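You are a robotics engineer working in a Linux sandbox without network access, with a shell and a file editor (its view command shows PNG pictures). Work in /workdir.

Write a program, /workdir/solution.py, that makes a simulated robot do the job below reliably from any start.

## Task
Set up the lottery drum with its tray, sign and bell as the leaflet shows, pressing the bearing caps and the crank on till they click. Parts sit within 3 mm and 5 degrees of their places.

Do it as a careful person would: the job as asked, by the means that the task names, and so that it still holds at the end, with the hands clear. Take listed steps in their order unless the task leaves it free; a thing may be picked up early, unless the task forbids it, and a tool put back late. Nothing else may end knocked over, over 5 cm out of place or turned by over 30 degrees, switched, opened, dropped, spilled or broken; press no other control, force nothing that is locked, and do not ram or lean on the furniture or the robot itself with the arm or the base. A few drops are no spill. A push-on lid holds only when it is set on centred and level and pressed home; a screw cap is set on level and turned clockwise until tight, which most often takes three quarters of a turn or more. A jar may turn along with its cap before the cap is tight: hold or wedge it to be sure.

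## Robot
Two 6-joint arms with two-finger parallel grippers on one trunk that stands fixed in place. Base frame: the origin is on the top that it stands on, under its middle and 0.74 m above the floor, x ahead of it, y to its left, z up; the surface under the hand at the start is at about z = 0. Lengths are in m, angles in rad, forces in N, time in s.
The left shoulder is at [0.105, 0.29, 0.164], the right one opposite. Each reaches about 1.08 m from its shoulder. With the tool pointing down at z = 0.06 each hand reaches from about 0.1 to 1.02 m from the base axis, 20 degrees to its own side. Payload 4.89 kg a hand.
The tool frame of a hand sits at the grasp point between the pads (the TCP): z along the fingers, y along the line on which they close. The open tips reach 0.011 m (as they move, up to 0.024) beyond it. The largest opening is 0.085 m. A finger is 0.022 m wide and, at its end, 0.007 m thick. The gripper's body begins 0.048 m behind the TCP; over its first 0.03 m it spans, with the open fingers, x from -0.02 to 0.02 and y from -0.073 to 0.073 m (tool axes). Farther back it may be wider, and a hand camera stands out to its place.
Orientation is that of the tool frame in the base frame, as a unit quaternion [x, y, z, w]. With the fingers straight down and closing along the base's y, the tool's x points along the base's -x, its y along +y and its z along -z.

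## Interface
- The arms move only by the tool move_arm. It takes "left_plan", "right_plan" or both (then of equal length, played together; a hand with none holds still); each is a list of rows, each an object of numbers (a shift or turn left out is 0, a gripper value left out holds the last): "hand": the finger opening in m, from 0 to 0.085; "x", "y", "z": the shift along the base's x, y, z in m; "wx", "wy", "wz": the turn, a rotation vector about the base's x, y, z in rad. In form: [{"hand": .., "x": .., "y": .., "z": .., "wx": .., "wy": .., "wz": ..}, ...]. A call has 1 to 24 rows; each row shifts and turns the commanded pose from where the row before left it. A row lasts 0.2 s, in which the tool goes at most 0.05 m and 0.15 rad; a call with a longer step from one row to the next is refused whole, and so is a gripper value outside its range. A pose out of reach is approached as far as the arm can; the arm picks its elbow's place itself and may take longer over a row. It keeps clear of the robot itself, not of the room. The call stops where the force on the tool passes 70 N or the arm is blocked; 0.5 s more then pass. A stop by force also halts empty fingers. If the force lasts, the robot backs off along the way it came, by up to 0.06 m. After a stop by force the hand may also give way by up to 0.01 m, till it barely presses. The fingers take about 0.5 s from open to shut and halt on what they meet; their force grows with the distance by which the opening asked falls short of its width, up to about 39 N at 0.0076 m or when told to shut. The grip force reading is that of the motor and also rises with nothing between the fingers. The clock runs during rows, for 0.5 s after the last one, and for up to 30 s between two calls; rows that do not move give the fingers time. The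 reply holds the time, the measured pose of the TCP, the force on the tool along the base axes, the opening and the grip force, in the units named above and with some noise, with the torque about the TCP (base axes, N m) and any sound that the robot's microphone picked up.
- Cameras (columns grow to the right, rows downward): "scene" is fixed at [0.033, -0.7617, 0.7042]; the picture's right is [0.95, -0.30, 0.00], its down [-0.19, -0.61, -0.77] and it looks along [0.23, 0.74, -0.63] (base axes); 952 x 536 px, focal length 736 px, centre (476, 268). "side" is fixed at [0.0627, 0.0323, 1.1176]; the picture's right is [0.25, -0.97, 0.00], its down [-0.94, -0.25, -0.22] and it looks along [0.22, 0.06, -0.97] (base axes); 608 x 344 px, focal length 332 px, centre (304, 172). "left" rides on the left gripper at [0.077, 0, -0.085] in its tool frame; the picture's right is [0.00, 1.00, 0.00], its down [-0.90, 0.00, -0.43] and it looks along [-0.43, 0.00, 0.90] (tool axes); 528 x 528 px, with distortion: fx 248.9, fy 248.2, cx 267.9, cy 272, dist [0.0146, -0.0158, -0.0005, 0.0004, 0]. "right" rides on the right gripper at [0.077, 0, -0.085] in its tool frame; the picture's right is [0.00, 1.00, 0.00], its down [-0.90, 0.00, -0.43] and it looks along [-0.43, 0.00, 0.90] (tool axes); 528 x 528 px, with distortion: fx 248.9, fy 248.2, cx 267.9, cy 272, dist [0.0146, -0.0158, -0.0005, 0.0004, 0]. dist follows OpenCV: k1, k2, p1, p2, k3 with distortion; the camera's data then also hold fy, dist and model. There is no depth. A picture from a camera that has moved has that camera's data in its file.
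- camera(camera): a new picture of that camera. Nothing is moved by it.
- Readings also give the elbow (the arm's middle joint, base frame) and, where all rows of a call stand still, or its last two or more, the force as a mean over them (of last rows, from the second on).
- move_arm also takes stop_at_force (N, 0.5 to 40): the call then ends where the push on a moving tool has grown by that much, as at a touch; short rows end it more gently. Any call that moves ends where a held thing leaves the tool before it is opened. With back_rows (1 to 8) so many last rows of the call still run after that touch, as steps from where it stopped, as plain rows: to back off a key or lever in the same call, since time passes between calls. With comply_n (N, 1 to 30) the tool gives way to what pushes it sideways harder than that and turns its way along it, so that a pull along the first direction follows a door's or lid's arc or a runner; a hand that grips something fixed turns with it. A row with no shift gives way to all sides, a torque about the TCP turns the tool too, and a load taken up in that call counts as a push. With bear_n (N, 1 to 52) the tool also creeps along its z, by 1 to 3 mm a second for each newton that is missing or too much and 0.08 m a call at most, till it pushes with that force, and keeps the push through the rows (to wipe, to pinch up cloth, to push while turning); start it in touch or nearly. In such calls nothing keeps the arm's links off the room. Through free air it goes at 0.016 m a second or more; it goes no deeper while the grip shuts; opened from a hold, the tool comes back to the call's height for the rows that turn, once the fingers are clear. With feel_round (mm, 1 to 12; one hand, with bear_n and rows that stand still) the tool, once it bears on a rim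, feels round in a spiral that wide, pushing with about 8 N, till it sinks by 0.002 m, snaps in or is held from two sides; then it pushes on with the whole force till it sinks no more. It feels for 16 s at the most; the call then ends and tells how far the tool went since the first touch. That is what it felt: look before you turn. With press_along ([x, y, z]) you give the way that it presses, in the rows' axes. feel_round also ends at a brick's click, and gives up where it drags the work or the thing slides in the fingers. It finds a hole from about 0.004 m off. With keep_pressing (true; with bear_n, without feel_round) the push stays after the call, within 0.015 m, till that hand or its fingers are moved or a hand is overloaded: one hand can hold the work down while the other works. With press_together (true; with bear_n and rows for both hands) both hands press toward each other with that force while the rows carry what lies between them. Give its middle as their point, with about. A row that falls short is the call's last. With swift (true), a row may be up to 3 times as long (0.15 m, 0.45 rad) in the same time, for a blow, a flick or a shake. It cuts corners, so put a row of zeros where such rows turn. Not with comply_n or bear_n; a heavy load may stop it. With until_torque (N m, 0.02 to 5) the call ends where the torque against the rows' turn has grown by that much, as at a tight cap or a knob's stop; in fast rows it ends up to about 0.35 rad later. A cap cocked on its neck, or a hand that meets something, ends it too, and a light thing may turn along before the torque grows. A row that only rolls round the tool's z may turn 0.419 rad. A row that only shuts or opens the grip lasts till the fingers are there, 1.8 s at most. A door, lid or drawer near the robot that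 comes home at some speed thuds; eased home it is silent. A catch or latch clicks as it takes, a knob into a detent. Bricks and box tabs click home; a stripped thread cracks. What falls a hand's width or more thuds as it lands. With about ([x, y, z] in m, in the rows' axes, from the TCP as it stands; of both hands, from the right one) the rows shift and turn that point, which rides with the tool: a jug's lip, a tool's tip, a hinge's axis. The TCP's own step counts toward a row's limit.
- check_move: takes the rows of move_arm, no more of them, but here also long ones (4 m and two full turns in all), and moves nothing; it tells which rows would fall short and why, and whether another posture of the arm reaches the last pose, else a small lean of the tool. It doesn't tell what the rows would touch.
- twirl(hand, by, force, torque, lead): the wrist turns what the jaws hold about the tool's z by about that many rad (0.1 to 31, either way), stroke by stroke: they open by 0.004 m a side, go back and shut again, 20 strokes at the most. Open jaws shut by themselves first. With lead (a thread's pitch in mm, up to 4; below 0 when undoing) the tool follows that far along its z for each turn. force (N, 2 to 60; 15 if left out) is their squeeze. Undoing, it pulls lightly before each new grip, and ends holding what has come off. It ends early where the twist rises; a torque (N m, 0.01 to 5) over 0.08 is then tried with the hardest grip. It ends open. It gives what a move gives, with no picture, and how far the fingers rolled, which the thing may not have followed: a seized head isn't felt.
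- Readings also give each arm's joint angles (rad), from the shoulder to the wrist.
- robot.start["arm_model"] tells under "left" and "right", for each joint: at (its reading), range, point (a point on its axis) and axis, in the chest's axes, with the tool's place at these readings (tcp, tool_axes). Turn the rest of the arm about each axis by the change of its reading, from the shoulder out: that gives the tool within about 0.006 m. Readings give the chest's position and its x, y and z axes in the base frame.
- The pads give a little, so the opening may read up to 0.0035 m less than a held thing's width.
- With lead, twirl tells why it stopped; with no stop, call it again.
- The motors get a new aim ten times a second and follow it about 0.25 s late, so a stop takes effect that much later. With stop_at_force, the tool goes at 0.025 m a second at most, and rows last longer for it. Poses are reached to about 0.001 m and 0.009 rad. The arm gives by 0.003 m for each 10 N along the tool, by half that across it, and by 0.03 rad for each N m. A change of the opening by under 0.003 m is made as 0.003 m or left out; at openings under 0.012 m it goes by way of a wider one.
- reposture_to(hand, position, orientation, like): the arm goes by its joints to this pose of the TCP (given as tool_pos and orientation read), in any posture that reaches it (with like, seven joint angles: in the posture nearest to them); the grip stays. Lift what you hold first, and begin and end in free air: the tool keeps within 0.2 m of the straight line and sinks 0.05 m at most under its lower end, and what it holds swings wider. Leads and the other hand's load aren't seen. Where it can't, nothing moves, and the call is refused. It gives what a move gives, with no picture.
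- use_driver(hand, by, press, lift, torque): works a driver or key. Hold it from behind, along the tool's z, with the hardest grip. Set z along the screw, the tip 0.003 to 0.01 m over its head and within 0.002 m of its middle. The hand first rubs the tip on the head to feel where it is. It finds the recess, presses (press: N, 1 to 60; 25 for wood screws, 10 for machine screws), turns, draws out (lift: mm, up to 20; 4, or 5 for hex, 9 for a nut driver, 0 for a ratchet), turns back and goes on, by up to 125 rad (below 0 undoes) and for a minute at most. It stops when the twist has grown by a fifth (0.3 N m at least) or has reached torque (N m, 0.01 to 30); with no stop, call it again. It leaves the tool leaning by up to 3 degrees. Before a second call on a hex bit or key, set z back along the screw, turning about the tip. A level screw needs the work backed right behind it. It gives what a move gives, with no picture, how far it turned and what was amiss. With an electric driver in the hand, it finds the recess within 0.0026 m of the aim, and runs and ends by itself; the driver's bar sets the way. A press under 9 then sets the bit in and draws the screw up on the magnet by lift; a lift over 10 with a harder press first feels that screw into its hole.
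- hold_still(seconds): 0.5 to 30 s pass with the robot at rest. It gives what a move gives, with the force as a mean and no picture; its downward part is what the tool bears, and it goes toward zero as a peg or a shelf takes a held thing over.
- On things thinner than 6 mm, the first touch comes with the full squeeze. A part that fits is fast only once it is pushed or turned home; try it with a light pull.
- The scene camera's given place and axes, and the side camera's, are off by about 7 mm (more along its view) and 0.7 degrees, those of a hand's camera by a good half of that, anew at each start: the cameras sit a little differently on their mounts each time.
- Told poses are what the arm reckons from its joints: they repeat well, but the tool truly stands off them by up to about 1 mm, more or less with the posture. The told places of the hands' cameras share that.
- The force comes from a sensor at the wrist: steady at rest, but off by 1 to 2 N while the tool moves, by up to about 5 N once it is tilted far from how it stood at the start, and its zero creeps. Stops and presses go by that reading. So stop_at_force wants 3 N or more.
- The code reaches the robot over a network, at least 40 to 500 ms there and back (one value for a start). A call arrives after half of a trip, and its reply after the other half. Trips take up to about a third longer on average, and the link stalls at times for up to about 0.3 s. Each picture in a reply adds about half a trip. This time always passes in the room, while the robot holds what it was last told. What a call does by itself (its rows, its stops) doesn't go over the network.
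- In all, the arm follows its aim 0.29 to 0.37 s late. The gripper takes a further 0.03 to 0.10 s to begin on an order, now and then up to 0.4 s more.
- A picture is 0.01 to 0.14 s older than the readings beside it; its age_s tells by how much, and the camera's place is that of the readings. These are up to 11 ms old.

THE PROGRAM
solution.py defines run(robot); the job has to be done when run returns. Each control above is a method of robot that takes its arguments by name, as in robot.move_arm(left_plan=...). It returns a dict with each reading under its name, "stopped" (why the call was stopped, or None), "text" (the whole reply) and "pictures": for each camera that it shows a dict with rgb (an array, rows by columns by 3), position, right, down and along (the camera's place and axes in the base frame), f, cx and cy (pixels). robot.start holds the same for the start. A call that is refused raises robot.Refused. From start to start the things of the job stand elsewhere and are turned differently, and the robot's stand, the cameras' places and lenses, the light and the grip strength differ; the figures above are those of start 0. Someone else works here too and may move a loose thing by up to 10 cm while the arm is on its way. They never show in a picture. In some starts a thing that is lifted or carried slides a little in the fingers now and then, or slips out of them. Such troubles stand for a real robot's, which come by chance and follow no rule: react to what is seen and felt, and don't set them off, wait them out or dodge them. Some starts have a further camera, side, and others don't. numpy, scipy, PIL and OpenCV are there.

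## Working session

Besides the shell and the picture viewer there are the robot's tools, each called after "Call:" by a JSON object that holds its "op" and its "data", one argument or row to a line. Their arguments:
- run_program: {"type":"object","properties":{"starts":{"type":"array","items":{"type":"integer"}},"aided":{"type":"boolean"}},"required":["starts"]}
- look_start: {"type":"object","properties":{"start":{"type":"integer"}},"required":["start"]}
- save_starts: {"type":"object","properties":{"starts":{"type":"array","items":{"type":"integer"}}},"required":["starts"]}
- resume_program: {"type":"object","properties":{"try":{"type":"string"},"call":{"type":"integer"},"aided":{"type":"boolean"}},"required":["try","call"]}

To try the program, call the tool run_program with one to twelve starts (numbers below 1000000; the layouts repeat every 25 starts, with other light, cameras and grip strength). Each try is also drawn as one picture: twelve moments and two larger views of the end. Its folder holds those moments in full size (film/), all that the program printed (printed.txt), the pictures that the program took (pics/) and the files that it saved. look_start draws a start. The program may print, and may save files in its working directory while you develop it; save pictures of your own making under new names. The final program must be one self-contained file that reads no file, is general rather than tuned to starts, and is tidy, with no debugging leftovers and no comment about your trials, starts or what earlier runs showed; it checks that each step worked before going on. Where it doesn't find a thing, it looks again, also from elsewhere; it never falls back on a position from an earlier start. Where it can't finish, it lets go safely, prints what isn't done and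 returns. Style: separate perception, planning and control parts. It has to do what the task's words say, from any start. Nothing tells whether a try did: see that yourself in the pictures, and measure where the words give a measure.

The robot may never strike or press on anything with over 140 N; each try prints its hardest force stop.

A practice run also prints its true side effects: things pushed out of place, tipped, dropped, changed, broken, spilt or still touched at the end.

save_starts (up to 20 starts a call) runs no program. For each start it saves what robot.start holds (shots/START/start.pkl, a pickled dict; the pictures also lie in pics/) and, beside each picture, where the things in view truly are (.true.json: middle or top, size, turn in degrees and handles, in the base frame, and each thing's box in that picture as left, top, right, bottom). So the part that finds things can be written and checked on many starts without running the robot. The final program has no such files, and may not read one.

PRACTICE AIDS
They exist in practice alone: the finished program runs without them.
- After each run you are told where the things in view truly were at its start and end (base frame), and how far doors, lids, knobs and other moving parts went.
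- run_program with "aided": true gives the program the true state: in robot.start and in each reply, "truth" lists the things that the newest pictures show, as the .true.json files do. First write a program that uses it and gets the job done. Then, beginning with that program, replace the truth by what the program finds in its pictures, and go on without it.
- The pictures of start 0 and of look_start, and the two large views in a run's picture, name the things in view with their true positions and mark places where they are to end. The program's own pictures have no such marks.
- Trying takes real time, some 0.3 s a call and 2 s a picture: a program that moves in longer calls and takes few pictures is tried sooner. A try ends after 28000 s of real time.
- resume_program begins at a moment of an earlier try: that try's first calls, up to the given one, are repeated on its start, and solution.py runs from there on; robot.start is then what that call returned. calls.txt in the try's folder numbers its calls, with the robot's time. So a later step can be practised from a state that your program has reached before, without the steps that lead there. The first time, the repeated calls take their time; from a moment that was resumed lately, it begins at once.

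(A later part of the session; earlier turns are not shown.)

```bash
cd /workdir && for d in 022_start102 022_start107 022_start111 023_start136 023_start126 023_start132 024_start151; do echo == $d; grep "checkpoint before crank" -A400 runs/$d/trace.txt | grep -E "truth (drum|crank)|drum roll|stroke|press_crank|pick crank|home" | awk '/truth crank/ && ($0 ~ / 11\. \]/) {next} {print}' | sed 's/yaw.*tilt 9.//' | cut -c1-100 | tail -n +5 | head -24; done
```

```text
== 022_start102
 417  796s    truth drum [ 10.   34.7 117. ]  [0.048, 0.186]
 419  803s pick crank right w22/42 slant 0 cost 0.64
 436  833s press_crank right [0.34 0.02 0.12] -91deg [0.34 0.14 0.13] 89deg
 480  890s    home True
 491  904s    drum roll -93.2
 491  904s    truth drum [  6.6  34.5 117. ]  [0.042, 0.192]
 491  904s    truth crank [ 77.9  11.3 115. ]  [0.102, 0.129]
 491  904s    stroke ('left', 93) 0.1s
 515  947s    drum roll 0.1
 515  947s    truth drum [ 10.3  35.7 117. ]  [0.038, 0.195]
 515  947s    truth crank [81.3 35.4 94. ]  [0.06, 0.128]
 517  947s   truth crank [81.3 35.4 94. ]  [0.06, 0.128]
 609 1091s    drum roll -1.4
 609 1091s    truth drum [ 10.2  35.5 117. ]  [0.038, 0.196]
 609 1091s    truth crank [81.2 35.3 94. ]  [0.06, 0.128]
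== 022_start107
 309  567s    truth drum [  9.5  35.8 117. ]  [0.045, 0.189]
 312  576s pick crank right w22/42 slant 3 cost 0.60
 327  603s press_crank right [ 0.32 -0.02  0.12] -82deg [0.31 0.1  0.13] 98deg
 370  656s    home True
 381  670s    drum roll -60.7
 381  670s    truth drum [  7.3  34.7 117. ]  [0.023, 0.211]
 381  670s    truth crank [ 78.9  12.5 110. ]  [0.088, 0.131]
 381  670s    stroke ('left', 61) 0.0s
 402  709s    drum roll 3.1
 402  709s    truth drum [  8.6  36.  117. ]  [0.044, 0.19]
 402  709s    truth crank [79.9 33.2 94. ]  [0.059, 0.129]
 402  709s    stroke ('left', -3) 0.0s
 423  742s    drum roll 0.3
 423  742s    truth drum [  9.4  35.8 117. ]  [0.047, 0.187]
 423  742s    truth crank [80.6 32.  94. ]  [0.059, 0.13]
 425  742s   truth crank [80.6 32.  94. ]  [0.059, 0.13]
 435  753s   truth crank [80.6 32.  94. ]  [0.059, 0.13]
 531  918s    drum roll 0.6
 531  918s    truth drum [  9.6  34.1 117. ]  [0.039, 0.195]
 531  918s    truth crank [81.2 33.2 94. ]  [0.06, 0.128]
== 022_start111
 281  477s    truth drum [  9.2  35.5 117. ]  [0.047, 0.187]
 283  482s pick crank left w22/42 slant 0 cost 0.73
 301  515s press_crank left [ 0.28 -0.02  0.12] -179deg [ 0.4  -0.02  0.13] 1deg
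 343  567s    home True
 356  588s    drum roll -32.1
 356  588s    truth drum [  7.  33. 117.]  [0.026, 0.208]
 356  588s    truth crank [78.9 20.3 98. ]  [0.063, 0.132]
 356  588s    stroke ('left', 32) 0.0s
 378  622s    drum roll -0.1
 378  622s    truth drum [  9.1  33.5 117. ]  [0.038, 0.196]
 378  622s    truth crank [80.1 33.9 94. ]  [0.06, 0.128]
 380  622s   truth crank [80.1 33.9 94. ]  [0.06, 0.128]
 476  778s    drum roll 0.1
 476  778s    truth drum [  9.3  33.4 117. ]  [0.038, 0.196]
 476  778s    truth crank [80.3 33.7 94. ]  [0.06, 0.128]
== 023_start136
 403  814s    truth drum [ 10.2  35.2 117. ]  [0.038, 0.196]
 405  820s pick crank left w22/42 slant 9 cost 0.88
 423  860s press_crank left [ 0.28 -0.01  0.12] -180deg [ 0.4  -0.01  0.13] 0deg
 466  924s    home True
 479  948s    drum roll -63.2
 479  948s    truth drum [  9.4  34.8 117. ]  [0.022, 0.212]
 479  948s    truth crank [ 80.4  14.8 108. ]  [0.084, 0.132]
 479  948s    stroke ('left', 63) 0.1s
 503  988s    drum roll 1.4
 503  988s    truth drum [  8.6  36.2 117. ]  [0.038, 0.196]
 503  988s    truth crank [79.6 37.2 94. ]  [0.06, 0.128]
 505  988s   truth crank [79.6 37.2 94. ]  [0.06, 0.128]
== 023_start126
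 378  731s    truth drum [  9.2  34.8 117. ]  [0.038, 0.196]
 380  736s pick crank left w22/42 slant 9 cost 0.96
 418  803s    drum roll -81.7
 418  803s    truth drum [  8.9  34.3 117. ]  [0.038, 0.196]
 418  803s pick crank left w22/42 slant 8 cost 1.45
 434  837s press_crank left [0.31 0.04 0.12] 88deg [ 0.3  -0.09  0.13] -92deg
 476  896s    home True
 488  917s    drum roll -74.5
 488  917s    truth drum [  7.5  34.9 117. ]  [0.031, 0.203]
 488  917s    truth crank [ 78.6  12.1 112. ]  [0.095, 0.13]
 488  917s    stroke ('right', 75) 0.1s
 508  952s    drum roll 8.7
 508  952s    truth drum [  9.6  34.7 117. ]  [0.038, 0.196]
 508  952s    truth crank [80.6 36.  94. ]  [0.059, 0.129]
 508  952s    stroke ('left', -9) 0.0s
 528  983s    drum roll 8.6
 528  983s    truth drum [  8.4  34.9 117. ]  [0.038, 0.196]
 528  983s    truth crank [79.4 36.9 94. ]  [0.059, 0.129]
 528  983s    stroke ('left', -9) 0.0s
 547 1010s    drum roll 7.9
 547 1010s    truth drum [  7.5  34.6 117. ]  [0.039, 0.195]
 547 1010s    truth crank [78.5 36.6 94. ]  [0.059, 0.129]
 547 1010s    stroke ('left', -8) 0.0s
 565 1036s    drum roll 8.6
== 023_start132
 279  522s    truth drum [  8.5  35.7 117. ]  [0.037, 0.197]
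 279  522s    stroke ('left', -90) 0.1s
 299  556s    drum roll -98.6
 299  556s    truth drum [  9.3  35.4 117. ]  [0.038, 0.196]
 302  566s pick crank right w22/42 slant 9 cost 0.71
 320  595s press_crank right [ 0.32 -0.02  0.12] -82deg [0.31 0.1  0.13] 98deg
 328  607s  ! press_crank: the hand lost its hold
 352  648s    drum roll -98.7
 352  648s    truth drum [  9.9  35.4 117. ]  [0.038, 0.196]
 352  648s    stroke ('left', 90) 0.2s
 376  693s    drum roll -9.2
 376  693s    truth drum [  8.5  35.6 117. ]  [0.038, 0.196]
 376  693s    stroke ('left', 90) 0.1s
 396  730s    drum roll 81.1
 396  730s    truth drum [  8.4  35.7 117. ]  [0.038, 0.196]
 398  734s pick crank right w22/42 slant 31 cost 2.42
 414  763s press_crank right [ 0.32 -0.02  0.12] -82deg [0.31 0.1  0.13] -82deg
 452  814s    home True
 463  830s    drum roll 25.5
 463  830s    truth drum [  7.6  35.4 117. ]  [0.024, 0.209]
 463  830s    truth crank [78.7 45.8 96. ]  [0.061, 0.132]
 463  830s    stroke ('left', -25) 0.0s
 483  867s    drum roll 8.1
 483  867s    truth drum [  8.6  35.5 117. ]  [0.038, 0.195]
== 024_start151
 296  542s    truth drum [  9.3  33.6 117. ]  [0.038, 0.196]
 298  548s pick crank left w22/42 slant 10 cost 0.98
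 316  582s press_crank left [0.31 0.04 0.12] 87deg [ 0.3  -0.09  0.13] -93deg
 356  635s    home True
 367  651s    drum roll -44.0
 367  651s    truth drum [  8.5  33.6 117. ]  [0.019, 0.215]
 367  651s    truth crank [ 79.4  18.4 100. ]  [0.068, 0.132]
 367  651s    stroke ('right', 44) 0.0s
 383  680s    drum roll -8.1
 383  680s    truth drum [  8.3  34.5 117. ]  [0.038, 0.196]
 383  680s    truth crank [79.6 31.3 94. ]  [0.059, 0.129]
 383  680s    stroke ('left', 8) 0.0s
 404  715s    drum roll -8.3
 404  715s    truth drum [  8.7  35.1 117. ]  [0.038, 0.196]
 404  715s    truth crank [80.  31.2 94. ]  [0.059, 0.129]
 404  715s    stroke ('left', 8) 0.0s
 422  739s    drum roll -8.0
 422  739s    truth drum [  9.6  35.1 117. ]  [0.038, 0.196]
 422  739s    truth crank [80.8 32.2 94. ]  [0.059, 0.129]
 422  739s    stroke ('left', 8) 0.0s
 440  762s    drum roll 0.5
 440  762s    truth drum [  8.6  35.2 117. ]  [0.047, 0.187]
 440  762s    truth crank [79.7 36.3 94. ]  [0.06, 0.128]
 442  762s   truth crank [79.7 36.3 94. ]  [0.06, 0.128]
```

```bash
cd /workdir && cat src/e_planning.py
```

```text
# =============================================================================
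# Planning
# =============================================================================

FAR = 0.04            # clearances are not measured beyond this
TRAVEL_MARGIN = 0.02  # kept on the way from one place to another
WORK_MARGIN = 1.2 * MM
ARM_PADDING = 0.008
SHOULDER_ROOM = 0.082
TABLE_MIDDLE = 0.36 * X
JOINT_LEVERS = np.array([0.6, 0.6, 0.45, 0.3, 0.3, 0.1])


class Space:
    """What one arm has to stay clear of: table, walls, things, itself and, if its joints are given, the other arm."""

    def __init__(self, hand, walls=(), bodies=(), other_joints=None, other_opening=WIDEST, other_load=None,
                 pans=(-np.pi, np.pi), shunned=(), mishaps=()):
        self.hand, self.pans, self.shunned, self.mishaps = hand, pans, shunned, mishaps
        self.planes = np.array([(0, 0, 1, 0)] + list(walls), float)
        tools, balls = forward(OTHER[hand], np.zeros(6) if other_joints is None else other_joints)
        counted = LINK_OF_BALL <= (1 if other_joints is None else len(LINKS))
        self.other_balls, self.other_radii = balls[0, counted], (BALL_RADII + BALL_MARGINS)[counted]
        bodies = list(bodies)
        if other_joints is not None:
            bodies.append((gripper(other_opening), tools[0]))
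        if other_load is not None:
            bodies.append((other_load[0], tools[0] @ other_load[1]))
        self.bodies = [(shape, inverse(pose)) for shape, pose in bodies]

    def clearance(self, joints, opening, load=None, table=True):
        """The least room around arm, gripper and load, for each row of joint angles."""
        joints = np.atleast_2d(joints)
        tools, balls = forward(self.hand, joints)
        probes = gripper(opening).probes
        if load is not None:
            probes = np.vstack([probes, place(load[1], load[0].probes)])
        points = np.einsum("nij,mj->nmi", tools[:, :3, :3], probes) + tools[:, None, :3, 3]
        middle = probes.mean(axis=0)
        middles, spread = tools[:, :3, :3] @ middle + tools[:, :3, 3], np.linalg.norm(probes - middle, axis=1).max()
        moving = np.flatnonzero(LINK_OF_BALL >= 3)[2:]
        links, radii = balls[:, moving], BALL_RADII[moving] + ARM_PADDING
        wide = radii + np.clip(BALL_MARGINS[moving] - ARM_PADDING / 2, 0, 0.02)

        room = np.where((joints[:, 0] > self.pans[0]) & (joints[:, 0] < self.pans[1]), FAR, -FAR)
        for posture in self.shunned:
            room[np.abs(joints - posture) @ JOINT_LEVERS < 0.05] = -FAR
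        for plane in self.planes[0 if table else 1:]:
            room = np.min([room, (points @ plane[:3] + plane[3]).min(axis=1),
                           (links @ plane[:3] + plane[3] - radii).min(axis=1)], axis=0)
        for shape, into in self.bodies:
            rows = np.flatnonzero(shape.within(place(into, middles), spread + FAR))
            local = place(into, points[rows])
            near = shape.within(local, FAR)
            np.minimum.at(room, rows[near.nonzero()[0]], shape.distance(local[near]))
            local = place(into, links)
            near = shape.within(local, wide.max() + FAR)
            np.minimum.at(room, near.nonzero()[0], shape.distance(local[near]) - wide[near.nonzero()[1]])

        own = np.isin(LINK_OF_BALL, (0, 1, 2, 3, 5))
        others = np.broadcast_to(self.other_balls, (len(tools),) + self.other_balls.shape)
        centres = np.concatenate([others, balls[:, own]], axis=1)
        sizes = np.r_[self.other_radii, (BALL_RADII + BALL_MARGINS)[own]]
        rows, picks = np.nonzero(np.linalg.norm(centres - middles[:, None], axis=2) < sizes + spread + FAR)
        np.minimum.at(room, rows, np.linalg.norm(points[rows] - centres[rows, picks, None], axis=2).min(axis=1) - sizes[picks])
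        apart = np.linalg.norm(links[:, :, None] - self.other_balls, axis=3) - radii[:, None] - self.other_radii
        wrist, trunk = LINK_OF_BALL >= 6, LINK_OF_BALL <= 3
        folded = (np.linalg.norm(balls[:, wrist, None] - balls[:, None, trunk], axis=3)
                  - BALL_RADII[wrist, None] - BALL_RADII[trunk])
        return np.min([room, apart.min(axis=(1, 2)), folded.min(axis=(1, 2))], axis=0)

    def room_along(self, poses, opening, load=None):
        """The least clearance over some poses of the tool; negative where one is out of reach."""
        path = reach_all(self.hand, poses)
        return -1.0 if path is None else self.clearance(path, opening, load).min()


def free_pans(hand, pan, bodies):
    """How far an arm can pan each way from an angle before its low shoulder comes too near one of some things."""
    pans = pan + np.arange(-150, 151) * 0.02
    shoulders = forward(hand, pans[:, None] * np.eye(6)[0])[1][:, LINK_OF_BALL == 2][:, -1]
    points = np.vstack([place(pose, shape.probes) for shape, pose in bodies])
    points = points[np.linalg.norm(points - shoulders.mean(axis=0), axis=1) < UPPER_ARM_SIDE + 1.2 * SHOULDER_ROOM]
    room = np.linalg.norm(shoulders[:, None] - points, axis=2).min(axis=1, initial=1.0)
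    barred = pans[room < min(SHOULDER_ROOM, room[150] - 0.5 * MM)]
    return barred[barred < pan].max(initial=-np.pi), barred[barred > pan].min(initial=np.pi)


def between(start, end, step=0.01):
    """Evenly spaced poses on the straight way from one pose to another, both included."""
    way, spin = end[:3, 3] - start[:3, 3], rotation_between(start, end)
    count = max(1, int(np.ceil(max(np.linalg.norm(way), 0.15 * np.linalg.norm(spin)) / step - 1e-6)))
    return [shift(*way * share) @ turn(spin * share, start[:3, 3]) @ start for share in np.linspace(0, 1, count + 1)]


def reach_all(hand, poses):
    """Joint angles for a run of poses, or None unless the arm can go through them without a flip."""
    path = [joints_for(hand, pose) for pose in poses]
    if any(joints is None for joints in path) or np.abs(np.diff(path, axis=0)).max(initial=0) > 1.0:
        return None


def sweep(start, end):
    return np.linspace(start, end, 2 + int(np.abs(end - start) @ JOINT_LEVERS / 0.025))


def _rise(space, joints, opening, load, lowest):
    """The free way up from a posture, if need be back from under something first: joint angles, heights and clearances."""
    pose, ways = forward(space.hand, joints)[0][0], []
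    for back in (0, 4, 8):
        poses = [backed_off(pose, 0.01 * step) for step in range(back + 1)]
        poses += [shift(z=up) @ poses[-1] for up in np.arange(0.01, 0.46 - poses[-1][2, 3], 0.01)]
        path = [joints]
        for reached in (joints_for(space.hand, pose) for pose in poses[1:]):
            if reached is None or np.abs(reached - path[-1]).max() > 0.5:
                break
            path.append(reached)
        room = space.clearance(path, opening, load)
        free = np.logical_and.accumulate(room >= min(room[0] - 1.5 * MM, 4 * MM))
        end = 1 + np.flatnonzero(free & (room >= min(room[free].max() - MM, TRAVEL_MARGIN)))[-1]
        ways.append((np.array(path[:end]), np.array(poses)[:end, 2, 3], room[:end]))
        if room[end - 1] >= TRAVEL_MARGIN or poses[end - 1][2, 3] >= lowest:
            break
    return max(ways, key=lambda way: way[2][-1])


def _detour(free_part, start, goal):
    """Grows a tree of free moves from each end until they meet.  Gives the corners of the way, or None."""
    random, trees = np.random.default_rng(0), ([[start]], [[goal]])
    for turn_number in range(240):
        target = start + random.uniform() * (goal - start) + random.normal(size=6) * (0.4, 0.3, 0.4, 0.4, 0.3, 0.9)
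        target, ends = np.clip(target, JOINT_LOW + 0.15, JOINT_HIGH - 0.15), []
        for tree in trees[::1 if turn_number % 2 else -1]:
            branch = min(tree, key=lambda way: np.abs(way[-1] - target) @ JOINT_LEVERS)
            reached = free_part(branch[-1], target)
            tree.append(branch + [reached])
            ends.append(reached)
            target = reached
        if np.array_equal(*ends):
            way, corners = trees[0][-1] + trees[1][-1][-2::-1], [0]
            while corners[-1] < len(way) - 1:
                corners.append(next(k for k in range(len(way) - 1, corners[-1], -1) if k == corners[-1] + 1
                                    or np.array_equal(free_part(way[corners[-1]], way[k]), way[k])))
            return [way[k] for k in corners]
    return None


def plan_route(space, start, goal, opening, load=None, lowest=0.0):
    """A free way in joint angles: up, across and down.  Gives the tool's poses and their clearances, or None."""
    if space.clearance(goal, opening, load) < -MM:
        return None
    rises = [_rise(space, joints, opening, load, lowest) for joints in (start, goal)]
    lowest = max(lowest, min(heights[0] for _, heights, _ in rises))
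    for extra, search in ((0, False), (0.03, False), (0.07, False), (0.12, False), (0.2, False), (0.06, True)):
        tops = [min(np.searchsorted(heights, lowest + extra - 5 * MM), len(heights) - 1) for _, heights, _ in rises]
        up, down = (path[:top + 1] for (path, _, _), top in zip(rises, tops))
        floor = min(lowest, *(heights[top] for (_, heights, _), top in zip(rises, tops))) - 0.025
        margin = TRAVEL_MARGIN
        if search:
            margin = min(0.6 * margin, *(room[top] - 1.5 * MM for (_, _, room), top in zip(rises, tops)))

        def free_part(a, b):
            way = sweep(a, b)
            free = (space.clearance(way, opening, load) >= margin) & (forward(space.hand, way)[0][:, 2, 3] >= floor)
            return b if free.all() else way[max(np.argmin(free) - 2, 0)]

        corners = [up[-1], down[-1]]
        if free_part(*corners) is not corners[1]:
            corners = _detour(free_part, *corners) if search else None
        if corners is not None:
            path = np.vstack([up[:-1]] + [sweep(a, b)[:-1] for a, b in zip(corners, corners[1:])] + [down[::-1]])
            return forward(space.hand, path)[0], space.clearance(path, opening, load)
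    return None


@functools.lru_cache(maxsize=4)
def parks(space):
    """Free joint angles, high over the table, where an arm can wait."""
    options = np.array([(pan, lift, bend, lift + bend, np.pi / 2, 0.0)
                        for lift, bend in ((-0.25, 1.4), (0.0, 1.05), (0.0, 0.65))
                        for pan in (-0.85, -0.45, 0.0, 0.45, 0.95, 1.35)])
    return options[space.clearance(options, WIDEST) > TRAVEL_MARGIN]


def plan_park(hand, options, work, opening, other_opening=WIDEST, load=None):
    """Of the other arm's options, the first that leaves this hand's work most room; and that room."""
    best = None, -1.0
    for option in options:
        room = Space(hand, other_joints=option, other_opening=other_opening).clearance(work, opening, load, table=False).min()
        if room > best[1] + 3 * MM:
            best = option, room
        if room >= FAR:
            break
    return best


def room_left(spaces, hand, work, opening):
    """How much room the other arm can leave a hand in some postures."""
    return plan_park(hand, parks(spaces[OTHER[hand]]), work, opening)[1]


def rank_poses(space, poses, costs, now, opening, load=None, margin=0.6 * TRAVEL_MARGIN):
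    """The free ones of some poses of the tool, each with its cost, which counts the way there and the lack of room."""
    options = [(joints, pose, cost) for pose, cost in zip(poses, costs)
               for joints in [joints_for(space.hand, pose)] if joints is not None]
    rooms = space.clearance([option[0] for option in options], opening, load) if options else []
    return [(cost + 0.15 * np.abs(joints - now).max() + 2 * (1 - room / FAR) + 0.3 * strain(joints), pose)
            for (joints, pose, cost), room in zip(options, rooms) if room > margin]


def looks_at(point, height, bodies, earlier=(), side=None):
    """Poses of the tool at a height whose camera takes in a point, and their costs.

    Upright ones cost least; those cost more that have something in the way, that repeat an earlier eye's direction,
    or whose eye does not lie on a given side.
    """
    poses, costs = [], []
    tilts = np.array([(0, 0, 0), (0, 20, 0), (0, -20, 0), (25, 0, 0), (-25, 0, 0), (0, 40, 0), (0, -40, 0)]) * DEG
    for bearing, tilt, aside in itertools.product(np.arange(12) * 30 * DEG, tilts, (0.0, 0.07)):
        pose = shift(*point) @ turn(bearing * Z) @ turn(tilt) @ DOWN @ shift(x=-aside)
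        pose = backed_off(pose, (pose[2, 3] - height) / pose[2, 2])
        eye = place(pose, CAMERA[:3, 3])
        alike = max([unit(eye - point) @ unit(other - point) for other in earlier], default=0.0)
        askew = 0.0 if side is None else 1 - unit(eye - point) @ side
        poses.append(pose)
        costs.append(0.8 * np.linalg.norm(tilt) + 12 * max(alike - 0.86, 0) + 5 * askew)
    sights = np.linspace(point, [place(pose, CAMERA[:3, 3]) for pose in poses], 16)[2:]
    blocked = room_among(sights.reshape(-1, 3), bodies).reshape(14, -1).min(axis=0)
    return poses, np.array(costs) + 2 * np.clip(1 - blocked / 0.015, 0, 1.5)


Grasp = namedtuple("Grasp", "tool width cost")
Carry = namedtuple("Carry", "hand grasp opening target cost")
STEEP, STEEPEST = 56 * DEG, 80 * DEG  # how far a hand may lean to fit a part, and to right one
RELEASE_GAP, STAND_OFF, LIFT = 0.011, 0.06, 0.021


def _bite(shape, tool, width):
    """The area, in square millimetres, over which each pad of a hand at a pose lies on a shape; a sliver counts for none."""
    pad = grid_of(Area(shift(z=fingertip(width) - 0.01) @ turn(90 * DEG * X), (10.5 * MM, 9.5 * MM)), MM).reshape(-1, 3)
    depths = [-shape.distance(place(tool, pad + side * (width / 2 - 2 * MM) * Y)) for side in (-1, 1)]
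    return min(np.sum(depth > 0) * (depth.max() > 1.5 * MM) for depth in depths)


def grasps_of(shape, grips):
    """All the tool's poses in a part's own frame that some grips allow."""
    grasps = []
    for grip in grips:
        across = Z if abs(grip.axis[2]) < 0.5 else X
        for roll, closing in itertools.product(np.arange(24) * 15 * DEG, (grip.axis, -grip.axis)):
            along = turn(roll * grip.axis)[:3, :3] @ across
            for rank, depth in enumerate(grip.depths):
                origin = np.array(grip.point) * MM + (depth * MM - fingertip(grip.width * MM)) * along
                tool = frame(np.c_[np.cross(closing, along), closing, along], origin)
                bite = _bite(shape, tool, grip.width * MM)
                if bite > 15:
                    grasps.append(Grasp(tool, grip.width * MM, grip.cost + 0.25 * min(rank, 2) + 1.5 * max(1 - bite / 60, 0)))
    return grasps


def backed_off(tool, distance):
    return tool @ shift(z=-distance)


def strain(joints):
    """A cost that grows as joints come near their limits."""
    spare = np.minimum(joints - JOINT_LOW, JOINT_HIGH - joints)
    return np.maximum(1 - spare / 0.25, 0).sum()


def grasp_room(space, shape, pose, grasp, opening, taking=False):
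    """The clearance of a hand that takes a part from a pose, or that lowers it there and lets go."""
    tool, lifted = pose @ grasp.tool, shift(z=LIFT) @ pose @ grasp.tool
    if shape.distance(place(grasp.tool, gripper(opening).probes)).min() < 2.5 * MM:
        return -1.0
    room = space.room_along([backed_off(tool, back) for back in (0, 0.02, 0.04, STAND_OFF)], opening)
    if room < WORK_MARGIN:
        return room
    above = space.room_along([shift(z=up) @ tool for up in (0, 0.015, 0.04, 0.07, 0.1)], grasp.width)
    if taking and above < WORK_MARGIN:
        way = [backed_off(lifted, back) for back in (0, 0.02, 0.05, 0.08)]
        above = space.room_along(way + [shift(z=0.05) @ way[-1]], grasp.width, (shape, inverse(grasp.tool)))
    return min(room, above)


def work_of(hand, *tools):
    """The joint angles at, behind and over some poses of the tool, which the other arm has to leave free."""
    steps = ((0, 0), (0, 0.06), (STAND_OFF, 0), (STAND_OFF, 0.08), (0, 0.13), (0, 0.2))
    poses = [shift(z=up) @ backed_off(tool, back) for tool in tools for back, up in steps]
    return np.array([joints for joints in (joints_for(hand, pose) for pose in poses) if joints is not None])


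def release_opening(grasp):
    return min(grasp.width + RELEASE_GAP, WIDEST)


def _effort(space, tool, steepest):
    """What it costs a hand to work at a pose; more where that has gone wrong before, infinite where it cannot."""
    joints = joints_for(space.hand, tool) if slant(tool) < steepest else None
    if joints is None:
        return np.inf
    gaps = [gap(tool, other) for other in space.mishaps]
    repeats = sum(0.2 + 0.3 * (angle < 20 * DEG) for distance, angle in gaps if distance < 0.025)
    return slant(tool) + max(slant(tool) - STEEP, 0) + 0.3 * strain(joints) + repeats


def _swing(shape, pose, grasp):
    """A cost for how hard a part's weight, which goes with its size, tries to turn it between the pads."""
    lever = np.cross(shape.centroid - grasp.tool[:3, 3], pose[2, :3]) @ grasp.tool[:3, 1]
    return (np.prod(shape.high - shape.low) * lever / 5.5e-5) ** 2


def anyhow(hand, target, tool):
    """No condition on the hand and pose with which a part comes to a target."""
    return True


def plan_carry(spaces, shape, grasps, pose, targets, leads_on=anyhow, steepest=STEEP):
    """The best hand, grasp and target for taking a part from its pose to one of the targets, or None."""
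    options = []
    for grasp, hand in itertools.product(grasps, spaces):
        pick = pose @ grasp.tool
        cost = grasp.cost + _effort(spaces[hand], pick, steepest) + 0.6 * abs(pick[1, 3] - ARM_FOOT[1] * MIRROR[hand][1])
        for target in targets if np.isfinite(cost) else []:
            total = cost + _effort(spaces[hand], target @ grasp.tool, steepest)
            if np.isfinite(total):
                total += 0.05 * gap(pose, target)[1] + max(_swing(shape, pose, grasp), _swing(shape, target, grasp))
                options += [Carry(hand, grasp, min(grasp.width + spare, WIDEST), target, total + extra)
                            for spare, extra in ((0.02, 0), (RELEASE_GAP, 0.3))]
    known, best = {}, None

    def room_at(where, option, opening):
        key = (option.hand, id(where), id(option.grasp), opening)
        if key not in known:
            known[key] = grasp_room(spaces[option.hand], shape, where, option.grasp, opening, where is pose)
        return known[key]

    for option in sorted(options, key=lambda option: option.cost):
        if best is not None and option.cost > best.cost - 0.15:
            break
        hand, tools = option.hand, (pose @ option.grasp.tool, option.target @ option.grasp.tool)
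        room = room_at(pose, option, option.opening)
        if room > WORK_MARGIN:
            room = min(room, room_at(option.target, option, release_opening(option.grasp)))
        cost = option.cost + 1.2 * max(1 - room / (6 * MM), 0)
        if room > WORK_MARGIN and (best is None or cost < best.cost):
            room = min(room_left(spaces, hand, work_of(hand, tool), option.opening) for tool in tools)
            cost += 1.0 - room / FAR
            if room > 5 * MM and (best is None or cost < best.cost) and leads_on(hand, option.target, tools[1]):
                best = option._replace(cost=cost)
    return best


def plan_put(space, load, targets, leads_on=anyhow):
    """The best of some targets for a part that is already in the hand, or None."""
    grasp, options = load.grasp._replace(tool=inverse(load.pose)), []
    for target in targets:
        cost = _effort(space, target @ grasp.tool, STEEPEST)
        room = grasp_room(space, load.shape, target, grasp, release_opening(grasp)) if np.isfinite(cost) else -1.0
        if room > -MM:
            options.append((cost + 1.2 * max(1 - room / (6 * MM), 0) + 0.3 * gap(target, load.target)[1], target))
    return next((target for _, target in sorted(options, key=first)
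                 if leads_on(space.hand, target, target @ grasp.tool)), None)


def free_stops(kind, points, bodies):
    """For each of the few roomiest of some points on the table: the poses in which a part can be set down there."""
    room = room_among(points + 0.01 * Z, bodies)
    worth = np.minimum(room, 0.11) - 0.15 * np.linalg.norm(points - TABLE_MIDDLE, axis=1)
    worth[room < kind.shape.radius + 0.02] = -np.inf
    for _ in range(4):
        if np.isfinite(worth.max()):
            spot = points[worth.argmax()]
            worth[np.linalg.norm(points - spot, axis=1) < 0.12] = -np.inf
            yield [shift(*spot) @ rest for rest in headings(kind.rests, [SAME], 45 * DEG)]


def usable(spaces, shape, grasps, poses, leads_on=anyhow, steepest=STEEP):
    """Those of some grasps with which a hand can hold a part at one of some poses."""
    return [grasp for grasp in grasps if any(
        grasp_room(space, shape, pose, grasp, release_opening(grasp), True) > WORK_MARGIN and leads_on(hand, pose, pose @ grasp.tool)
        for pose in poses if slant(pose @ grasp.tool) < steepest for hand, space in spaces.items())]


def plan_relay(spaces, kind, fitting, pose, targets, stops, leads_on):
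    """A carry to one of some groups of stops, or None.

    From there the part can be taken on to a target with one of the fitting grasps, or else be righted.
    """
    def uprightness(stop):
        return round(max(stop[2, :3] @ target[2, :3] for target in targets), 1)

    def carry_to(groups, grasps, goals, *terms):
        known = {}

        def goes_on(hand, stop, tool):
            if id(stop) not in known and len(known) < 40:
                known[id(stop)] = plan_carry(spaces, kind.shape, grasps, stop, goals, *terms)
            return known.get(id(stop)) is not None

        return next(filter(None, (plan_carry(spaces, kind.shape, taking, pose, group, goes_on, STEEPEST) for group in groups)), None)

    every = grasps_of(kind.shape, [*kind.grips, *kind.spares])
    taking = usable(spaces, kind.shape, every, [pose], anyhow, STEEPEST)
    stops = [list(group) for here in stops for _, group in itertools.groupby(sorted(here, key=uprightness), uprightness)]
    stops.sort(key=lambda group: -uprightness(group[0]))
    if not taking or not stops:
        return None
    return (carry_to(stops, fitting, targets, leads_on)
            or carry_to([group for group in stops if uprightness(group[0]) < 0.9],
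                        usable(spaces, kind.shape, every, stops[0], anyhow, STEEPEST), stops[0], anyhow, STEEPEST))


Drag = namedtuple("Drag", "hand tool way")


def _ways_out(points, bodies):
    """The best few level ways along which a part, given by points on it, can slide into the open; each with its cost."""
    least, ways = min(room_among(points, bodies).min(), 0) - 2 * MM, []
    for direction in [turn(angle * Z)[:3, 0] for angle in np.arange(24) * 15 * DEG]:
        options = []
        for way in np.arange(0.01, 0.24, 0.01)[:, None] * direction:
            rooms = [np.minimum(room_among(points + way + up * Z, bodies), 0.04 + up / 2) for up in (0, 0.04, 0.1)]
            if rooms[0].min() < least:
                break
            far = np.linalg.norm(points.mean(axis=0) + way - TABLE_MIDDLE)
            options.append((4 * far + 3 * np.linalg.norm(way) - 25 * (np.mean(rooms) + np.min(rooms)), way))
        ways += sorted(options[2:], key=first)[:1] + options[3:4]
    return sorted(ways, key=first)[:8]


def plan_drag(spaces, shape, pose, bodies):
    """A pose of a shut hand with its fingertips on a part, and a way along which to draw it into the open; or None."""
    ways, middle = _ways_out(place(pose, shape.probes), bodies), place(pose, shape.centroid)
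    tops = shape.skin[shape.skin_normals @ pose[2, :3] > 0.7]
    tops = place(pose, tops[~shape.hides(tops + MM * pose[2, :3], pose[2, :3])])
    tops = tops[np.unique(np.round((tops - middle) / 0.018), axis=0, return_index=True)[1]]
    tilts, touches = np.array([(0, 0, 0), (0, 25, 0), (0, -25, 0), (20, 0, 0), (-20, 0, 0), (0, 45, 0)]) * DEG, []
    for bearing, tilt, top, hand in itertools.product(np.arange(12) * 30 * DEG, tilts, tops, spaces):
        tool = turn(bearing * Z) @ turn(tilt) @ DOWN
        corners = place(tool, gripper(0).corners)
        tool = shift(*top - corners[corners[:, 2] < corners[:, 2].min() + MM].mean(axis=0)) @ tool
        touches.append((_effort(spaces[hand], tool, STEEP) + 25 * np.linalg.norm((top - middle)[:2]), hand, tool))
    best = np.inf, None
    for cost, hand, tool in sorted(touches, key=first):
        if not ways or cost + ways[0][0] > best[0] - 0.2 or np.isinf(cost):
            break
        if (spaces[hand].room_along(between(tool, shift(z=0.1) @ tool, 0.035), 0) > 2 * MM
                and shape.distance(place(inverse(pose) @ tool, gripper(0).probes)).min() > -3 * MM):
            best = min([best] + [(cost + extra, Drag(hand, tool, way)) for extra, way in ways
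                                 if spaces[hand].room_along(between(tool, shift(*way) @ tool, 0.02), 0) > 2 * MM], key=first)
    return best[1]


def cap_presses(seat, outward):
    """Poses of the shut hand with its fingertips on a cap, on the side away from the drum, and their costs."""
    tip = seat @ turn(-90 * DEG * Z) @ shift(5 * MM * outward, 0, CAP.high[2] + MM)
    options = [(tip @ turn(roll * X) @ turn(2 * DEG * outward * Y) @ DOWN @ shift(z=-fingertip(0)) @ flip, 4 * abs(roll))
               for roll in np.array([0, 10, -10, 20, -20]) * DEG for flip in (SAME, HALF_TURN)]
    return zip(*options)


BACKING_GAP = 0.012


def backings(space, base):
    """Free poses of the shut hand with the edge of its fingertips just behind the axle's short end, best first."""
    end, options = base @ shift(DRUM.low[0] - MM, AXLE_Y * MM, AXLE_Z * MM), []
    for tilt, roll, flip in itertools.product((30, 42), (0, 20, -20, 40, -40, 55, -55), (SAME, HALF_TURN)):
        pose = end @ turn(roll * DEG * X) @ turn(-tilt * DEG * Y) @ DOWN @ shift(0.0112, 0, -fingertip(0)) @ flip
        aside = shift(*-BACKING_GAP * base[:3, 0]) @ pose
        if space.room_along([pose], 0) > 0 and space.room_along(between(aside, shift(z=0.12) @ aside, 0.03), 0) > 6 * MM:
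            options.append((_effort(space, pose, np.pi), pose))
    return [pose for _, pose in sorted(options, key=first)]


def plan_backing(space, options, base, target, tool):
    """The other hand's pose behind the axle that leaves this hand room to bring the crank and slide it on, or None."""
    start, load = shift(*(STEPS["crank"].entry + 0.008) * base[:3, 0]) @ tool, (CRANK, inverse(tool) @ target)
    way, opening = between(start, shift(z=0.2) @ start, 0.03), KINDS["crank"].grips[0].width * MM + RELEASE_GAP
    if space.room_along(way, opening, load) < 4 * MM:
        return None
    postures = [joints_for(OTHER[space.hand], pose) for pose in options]
    best, room = plan_park(space.hand, postures, reach_all(space.hand, [tool] + way), opening, 0, load)
    return next((pose for pose, joints in zip(options, postures) if joints is best and room > TRAVEL_MARGIN), None)


Stroke = namedtuple("Stroke", "hand poses angle")
DRUM_GRIP = Grip((0, 0, 0), X, 54, (-45,), 0)


def plan_stroke(spaces, axle, angle):
    """A hand's poses for turning the mounted drum by an angle, or by as much of it as can be done; or None."""
    opening = DRUM_GRIP.width * MM + RELEASE_GAP
    uprights = [grasp.tool for grasp in grasps_of(DRUM, [DRUM_GRIP]) if slant(grasp.tool) < DEG]
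    for part in (angle, angle / 2, angle / 3):
        for middle, upright, hand in itertools.product(np.array([0, 12, -12, 24, -24]) * DEG, uprights, spaces):
            poses = [axle @ turn((middle + part * share) * X) @ upright for share in np.linspace(-0.5, 0.5, 17)]
            ends = [backed_off(poses[0], STAND_OFF), backed_off(poses[-1], STAND_OFF)]
            way = [shift(z=0.05) @ ends[0], ends[0], *poses, ends[1], shift(z=0.05) @ ends[1]]
            if (max(map(slant, poses)) < STEEP and spaces[hand].room_along(way, opening) > 4 * MM
                    and room_left(spaces, hand, reach_all(hand, way), opening) > TRAVEL_MARGIN):
                return Stroke(hand, poses, part)
    return None
```

```bash
cd /workdir && cat src/f_control.py; sed -n 1,30p src/a_geometry.py; awk 'length>120 {c[FILENAME]++} END {for (f in c) print f, c[f]}' src/*.py; awk 'length>128 {print FILENAME":"FNR": "length}' src/*.py
```

```text
# =============================================================================
# Control
# =============================================================================

ROW_KEYS = ("x", "y", "z", "wx", "wy", "wz")
MOST_ROWS, LONGEST_ROW, WIDEST_TURN = 24, 0.045, 0.14
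GIVE = 0.15 * MM  # for each newton across the tool; along it the arm gives twice as much


class Trouble(Exception):
    """A step has not gone as it should."""


class Misfit(Trouble):
    """A held part will not go into its place, so it may lie askew in the fingers."""


class Arms:
    """Moves the arms and keeps their readings and the poses that they were last told."""

    def __init__(self, robot):
        self.robot = robot
        self.reading = robot.start
        self.aim = {hand: self.pose(hand) for hand in HANDS}
        self.clicks = 0

    def pose(self, hand):
        rotation = Rotation.from_quat(self.reading[hand + "_orientation"]).as_matrix()
        return frame(rotation, self.reading[hand + "_tool_pos"])

    def joints(self, hand):
        exact = joints_for(hand, self.pose(hand))
        told = np.delete(self.reading[hand + "_joint angles"], 2)
        return exact if exact is not None and np.abs(exact - told).max() < 0.05 else told

    def force(self, hand):
        return np.array(self.reading[hand + "_wrist_force"])

    def opening(self, hand):
        return float(np.clip(self.reading[hand + "_width"], 0, WIDEST))

    def picture(self, hand):
        return self.robot.camera(camera=hand)["pictures"][hand]

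    def _rows(self, hand, poses):
        steps = [np.r_[b[:3, 3] - a[:3, 3], rotation_between(a, b)] for a, b in zip([self.aim[hand]] + poses, poses)]
        return [dict(zip(ROW_KEYS, map(float, step))) for step in steps]

    def short_of(self, hand, poses):
        """The first pose on a way that the robot says it would not get to, or None."""
        picked = [poses[k] for k in np.unique(np.linspace(0, len(poses) - 1, MOST_ROWS).astype(int))]
        try:
            answer = self.robot.check_move(**{hand + "_plan": self._rows(hand, picked)})
        except self.robot.Refused:
            return None
        row = re.search(r"row (\d+)", answer.get(hand + " hand would fall short", ""))
        return picked[int(row.group(1)) - 1] if row else None

    def play(self, plans, opening=None, **options):
        """Takes each hand through its list of poses, a row for each.  Tells why it stopped early, if it did."""
        rows = {hand: self._rows(hand, poses) for hand, poses in plans.items()}
        for hand in rows:
            if opening is not None:
                rows[hand][0]["hand"] = float(opening)
        for start in range(0, max(map(len, rows.values())), MOST_ROWS):
            call = {hand + "_plan": rows[hand][start:start + MOST_ROWS] for hand in rows}
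            try:
                self.reading = self.robot.move_arm(**call, **options)
            except self.robot.Refused as refusal:
                self.aim.update({hand: self.pose(hand) for hand in plans})
                raise Trouble(f"a move was refused ({refusal})") from None
            self.clicks += bool(re.search("snap|click", str(self.reading.get("heard"))))
            if self.reading["stopped"]:
                self.aim.update({hand: self.pose(hand) for hand in plans})
                if "left the tool" in self.reading["stopped"]:
                    raise Trouble("the hand lost its hold")
                return self.reading["stopped"]
        self.aim.update({hand: poses[-1] for hand, poses in plans.items()})
        return None

    def follow(self, hand, poses, rooms, opening=None):
        """Goes along a planned way, the slower the less room there is."""
        picked, last = [], self.aim[hand]
        for index, pose in enumerate(poses):
            if index + 1 < len(poses):
                distance, angle = gap(last, poses[index + 1])
                share = np.clip(rooms[max(0, index - 2):index + 5].min() / FAR, 0.3, 1.0)
                if distance < share * LONGEST_ROW and angle < share * WIDEST_TURN:
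                    continue
            picked += rows_to(last, pose, LONGEST_ROW)
            last = pose
        self._arrive(hand, self.play({hand: picked}, opening))

    def straight(self, hand, target, step=0.02, opening=None):
        """Goes straight to a pose through free air."""
        self._arrive(hand, self.play({hand: rows_to(self.aim[hand], target, step)}, opening))

    def _arrive(self, hand, stopped):
        distance, angle = gap(self.aim[hand], self.pose(hand))
        if distance > 1.5 * MM or angle > 0.7 * DEG:
            self.aim[hand] = self.pose(hand)
        if stopped or distance > 6 * MM or angle > 3 * DEG:
            raise Trouble(f"the {hand} hand did not get there ({stopped or 'it fell short'})")

    def feel(self, hand, target, force, step=0.004):
        """Goes straight toward a pose until it is pushed back with a force.  Tells whether it was."""
        return bool(self.play({hand: rows_to(self.aim[hand], target, step)}, stop_at_force=force))

    def set_fingers(self, hand, opening):
        self.play({hand: [self.aim[hand]] * 2}, opening)

    def rest(self, hand):
        self.play({hand: [self.aim[hand]] * 2})

    def settle(self, hand, target, point=(0, 0, 0)):
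        """Nudges the hand until a point that it carries reads where a pose of the tool would have it."""
        for _ in range(3):
            pose = self.pose(hand)
            if np.linalg.norm(place(target, point) - place(pose, point)) < 0.3 * MM and gap(target, pose)[1] < 0.3 * DEG:
                return
            if self.play({hand: [target @ inverse(pose) @ self.aim[hand]] * 2}):
                raise Trouble(f"the {hand} hand was stopped")

    def nudge(self, ways, rows=1):
        """Shifts hands from wherever the robot is holding them, also against a push."""
        self.play({hand: [shift(*way * (row + 1) / rows) @ self.aim[hand] for row in range(rows)] for hand, way in ways.items()})
        self.aim.update({hand: self.pose(hand) for hand in ways})

    def bear(self, hand, way, force):
        """Pushes along a way with a force."""
        self.play({hand: [self.aim[hand]] * 5}, bear_n=float(force), press_along=list(map(float, way)))
        self.aim[hand] = self.pose(hand)

    def creep(self, hand, step, zero, stand):
        """Shifts a hand by a step and gives way to what pushes it sideways, while the other hand keeps to its stand."""
        way, push = unit(step), self.force(hand) - zero
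        lag = stand[:3, 3] - self.pose(OTHER[hand])[:3, 3]
        self.nudge({hand: step + GIVE * (push - way * (push @ way)), OTHER[hand]: way * (lag @ way)})

    def unload(self, zeros):
        """Lets hands give way until their forces read about as they did in free air."""
        for _ in range(4):
            pushes = {hand: self.force(hand) - zero for hand, zero in zeros.items()}
            if max(map(np.linalg.norm, pushes.values())) < 3:
                return
            alongs = {hand: self.pose(hand)[:3, 2] for hand in zeros}
            self.nudge({hand: GIVE * (push + alongs[hand] * (push @ alongs[hand])) for hand, push in pushes.items()}, 2)


def rows_to(start, end, step):
    distance, angle = gap(start, end)
    count = max(1, int(np.ceil(max(distance / step, angle / min(WIDEST_TURN, 5 * step)))))
    way, spin = end[:3, 3] - start[:3, 3], rotation_between(start, end)
    return [shift(*way * share) @ turn(spin * share, start[:3, 3]) @ start for share in np.arange(1, count + 1) / count]


# A held part: its pose in the tool's frame now and when it was gripped, and where it is meant to go.
Load = namedtuple("Load", "shape pose gripped name grasp target")
CRUISE = 0.21  # hands and loads travel above all parts


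class Pilot:
    """Takes the hands and their loads from place to place on planned ways, and takes their pictures."""

    def __init__(self, arms, scene):
        self.arms, self.scene = arms, scene
        self.loads = dict.fromkeys(HANDS)
        self.mounts = {hand: np.eye(4) for hand in HANDS}
        self.shunned = {hand: [] for hand in HANDS}  # postures that the robot has refused
        self.mishaps = {hand: [] for hand in HANDS}  # poses of the tool at which work has gone wrong
        # The shoulders swing no farther over the table until it is known where the tall things stand.
        self.least_pans = {hand: min(arms.joints(hand)[0], 0) - 0.03 for hand in HANDS}
        self.leeway = 0.0

    def obstacles(self, *left_out):
        leaflet = self.scene.poses.get("leaflet")
        fixed = [] if leaflet is None else [(NEXT_PLACE, leaflet @ shift(y=-self.leeway)), (NEXT_STAND, leaflet)]
        return self.scene.bodies(*left_out) + fixed + [(MAST, SAME)]

    def space(self, hand, *left_out, alone=False, beside=None):
        """A hand's space without some things, with the other arm as it stands, in another posture, or away."""
        arms, other = self.arms, OTHER[hand]
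        posture = arms.joints(other) if beside is None else beside
        arm = (None, WIDEST, None) if alone else (posture, arms.opening(other), self.loads[other])
        low, high = free_pans(hand, arms.joints(hand)[0], self.obstacles())
        pans = max(low, self.least_pans.get(hand, low)), high
        return Space(hand, self.scene.walls, self.obstacles(*left_out), *arm, pans, self.shunned[hand], self.mishaps[hand])

    def spaces(self, *left_out):
        return {hand: self.space(hand, *left_out, alone=True) for hand in HANDS}

    def view(self, hand, picture=None):
        bodies = [(MAST, SAME)] + [(gripper(self.arms.opening(h)), self.arms.pose(h)) for h in HANDS]
        balls = np.vstack([forward(h, self.arms.joints(h))[1][0] for h in HANDS]), np.tile(BALL_RADII, 2)
        return View(picture or self.arms.picture(hand), self.arms.pose(hand), self.mounts[hand], bodies, balls, self.carried())

    def carried(self):
        return [(load.shape, self.arms.pose(hand) @ load.pose) for hand, load in self.loads.items() if load]

    def cruise(self, hand):
        """The height of the tool at which what hangs under it passes over everything."""
        load = self.loads[hand]
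        if "leaflet" not in self.scene.poses:
            return 0.42
        return CRUISE + (place(load.pose, load.shape.corners)[:, 2].max() if load else 0.02)

    def route(self, hand, joints, opening, beside=None):
        space = self.space(hand, beside=beside)
        return plan_route(space, self.arms.joints(hand), joints, opening, self.loads[hand], self.cruise(hand))

    def go_over(self, hand, goal, opening=None):
        """Takes a hand to a pose or to joint angles; where these are low, only as far as the top of the way down."""
        joints = goal if np.ndim(goal) == 1 else joints_for(hand, goal)
        width = max(self.arms.opening(hand), opening or 0)
        if opening is not None and self.space(hand).clearance(self.arms.joints(hand), width) > TRAVEL_MARGIN:
            width = opening
        for _ in range(4 if joints is not None else 0):
            route = self.route(hand, joints, width)
            if route is None:
                break
            poses, rooms = route
            barred = self.arms.short_of(hand, poses)
            if barred is None:
                aside = np.linalg.norm(poses[:, :2, 3] - poses[-1, :2, 3], axis=1) > 0.1 * MM
                sinking = np.append(np.diff(poses[:, 2, 3]) < 0, True) & ~aside & (poses[:, 2, 3] < self.cruise(hand) + 5 * MM)
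                top = min(np.flatnonzero(~sinking).max(initial=-1) + 2, len(poses))
                roomy = np.argmax(rooms[:top] > 8 * MM) if width > self.arms.opening(hand) + MM else 0
                if roomy:
                    self.arms.follow(hand, poses[:roomy + 1], rooms[:roomy + 1])
                return self.arms.follow(hand, poses[roomy:top], rooms[roomy:top], opening)
            self.shun(hand, barred)
        raise Trouble(f"there is no free way for the {hand} hand")

    def come_down(self, hand, goal):
        """Lowers a hand to a pose under it, ready to stop at a touch."""
        if gap(self.arms.aim[hand], goal)[0] < MM:
            return
        start = self.arms.aim[hand]
        if self.space(hand).room_along(between(start, goal), self.arms.opening(hand), self.loads[hand]) < -MM:
            raise Trouble(f"the way down is not free for the {hand} hand")
        if self.arms.feel(hand, goal, 8, 0.005):
            self.arms.straight(hand, start, 0.01)
            raise Trouble(f"the {hand} hand was stopped on its way down")

    def go(self, hand, goal, opening=None):
        self.go_over(hand, goal, opening)
        if np.ndim(goal) == 2:
            self.come_down(hand, goal)

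    def shun(self, hand, pose):
        joints = joints_for(hand, pose)
        if joints is not None:
            self.shunned[hand].append(joints)

    def park(self, hand, work=()):
        """Takes an arm to where it leaves the other one room, also for going to some postures.  Tells whether it did."""
        arms, other, now = self.arms, OTHER[hand], self.arms.joints(hand)
        options, work = parks(self.space(hand)), np.vstack([arms.joints(other), *work])
        options = sorted(options, key=lambda option: np.abs(option - now) @ JOINT_LEVERS + max(option[0] - 0.45, 0))
        options = [now] * bool(arms.pose(hand)[2, 3] > 0.4) + options
        for postures in [np.vstack([work, sweep(work[0], work[-1])])] + [work] * 3:
            posture, room = plan_park(other, options, postures, WIDEST)
            if room < (-0.01 if postures is work else TRAVEL_MARGIN):
                continue
            options = [option for option in options if option is not posture]
            if self.route(other, work[-1], 0.0, posture) is not None:
                with contextlib.suppress(Trouble):
                    if posture is not now:
                        self.go(hand, posture)
                    return room > 4 * MM
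        return False

    def make_way(self, hand, *tools):
        """Parks the other arm so that this hand can get to some poses; this one goes first if it is in the way."""
        other, space = OTHER[hand], self.space(hand, alone=True)
        work = sorted(work_of(hand, *tools), key=lambda joints: space.clearance(joints, 0.0, self.loads[hand])[0])
        if not self.park(other, work) and work:
            wanted, _ = plan_park(hand, parks(self.space(other, alone=True)), work, WIDEST)
            self.park(hand, [] if wanted is None else [wanted])
            self.park(other, work)

    @contextlib.contextmanager
    def working_at(self, hand, tool):
        """Makes way for work at a pose, and keeps the pose in mind if the work goes wrong."""
        try:
            yield self.make_way(hand, tool)
        except Trouble:
            self.mishaps[hand].append(tool)
            raise

    def go_to_best(self, hands, poses, costs, opening=None, margin=0.6 * TRAVEL_MARGIN):
        """Takes one of some hands to the best of some poses that it can get to.  Gives that hand and pose."""
        spaces, widths = self.spaces(), {hand: max(self.arms.opening(hand), opening or 0) for hand in hands}
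        options = [(cost + 0.3 * (self.arms.pose(hand)[2, 3] > 0.4), hand, pose) for hand in hands for cost, pose in
                   rank_poses(spaces[hand], poses, costs, self.arms.joints(hand), widths[hand], self.loads[hand], margin)]
        free = ((hand, pose) for _, hand, pose in sorted(options, key=first)
                if room_left(spaces, hand, work_of(hand, pose), widths[hand]) > margin)
        for hand, pose in itertools.islice(free, 4):
            with contextlib.suppress(Trouble):
                self.make_way(hand, pose)
                self.go(hand, pose, opening)
                return hand, pose
        raise Trouble("no hand can get there")
"""Sets up the lottery drum: posts, tray, drum, bearing caps, crank, sign, bell.

The file has five parts: geometry and the parts' shapes, perception, planning,
control, and the job itself.  Lengths are in metres, poses are 4x4 matrices.
"""
import contextlib
import functools
import itertools
import re
from collections import namedtuple

import cv2
import numpy as np
from scipy.spatial import ConvexHull
from scipy.spatial.transform import Rotation

# =============================================================================
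# Geometry
# =============================================================================

MM = 0.001
DEG = np.pi / 180
X, Y, Z = np.eye(3)


def first(entry):
    """What a score or cost with its subject is sorted by."""
    return entry[0]


src/b_parts.py 5
src/i_job.py 1
src/h_fitter.py 4
src/d_perception.py 18
src/e_planning.py 13
src/c_robot.py 3
src/g_lookout.py 11
src/f_control.py 7
src/a_geometry.py 2
src/b_parts.py:102: 136
src/d_perception.py:456: 136
src/d_perception.py:616: 140
src/d_perception.py:617: 137
src/e_planning.py:383: 133
src/e_planning.py:403: 133
src/f_control.py:127: 129
src/g_lookout.py:51: 130
src/g_lookout.py:254: 129
```

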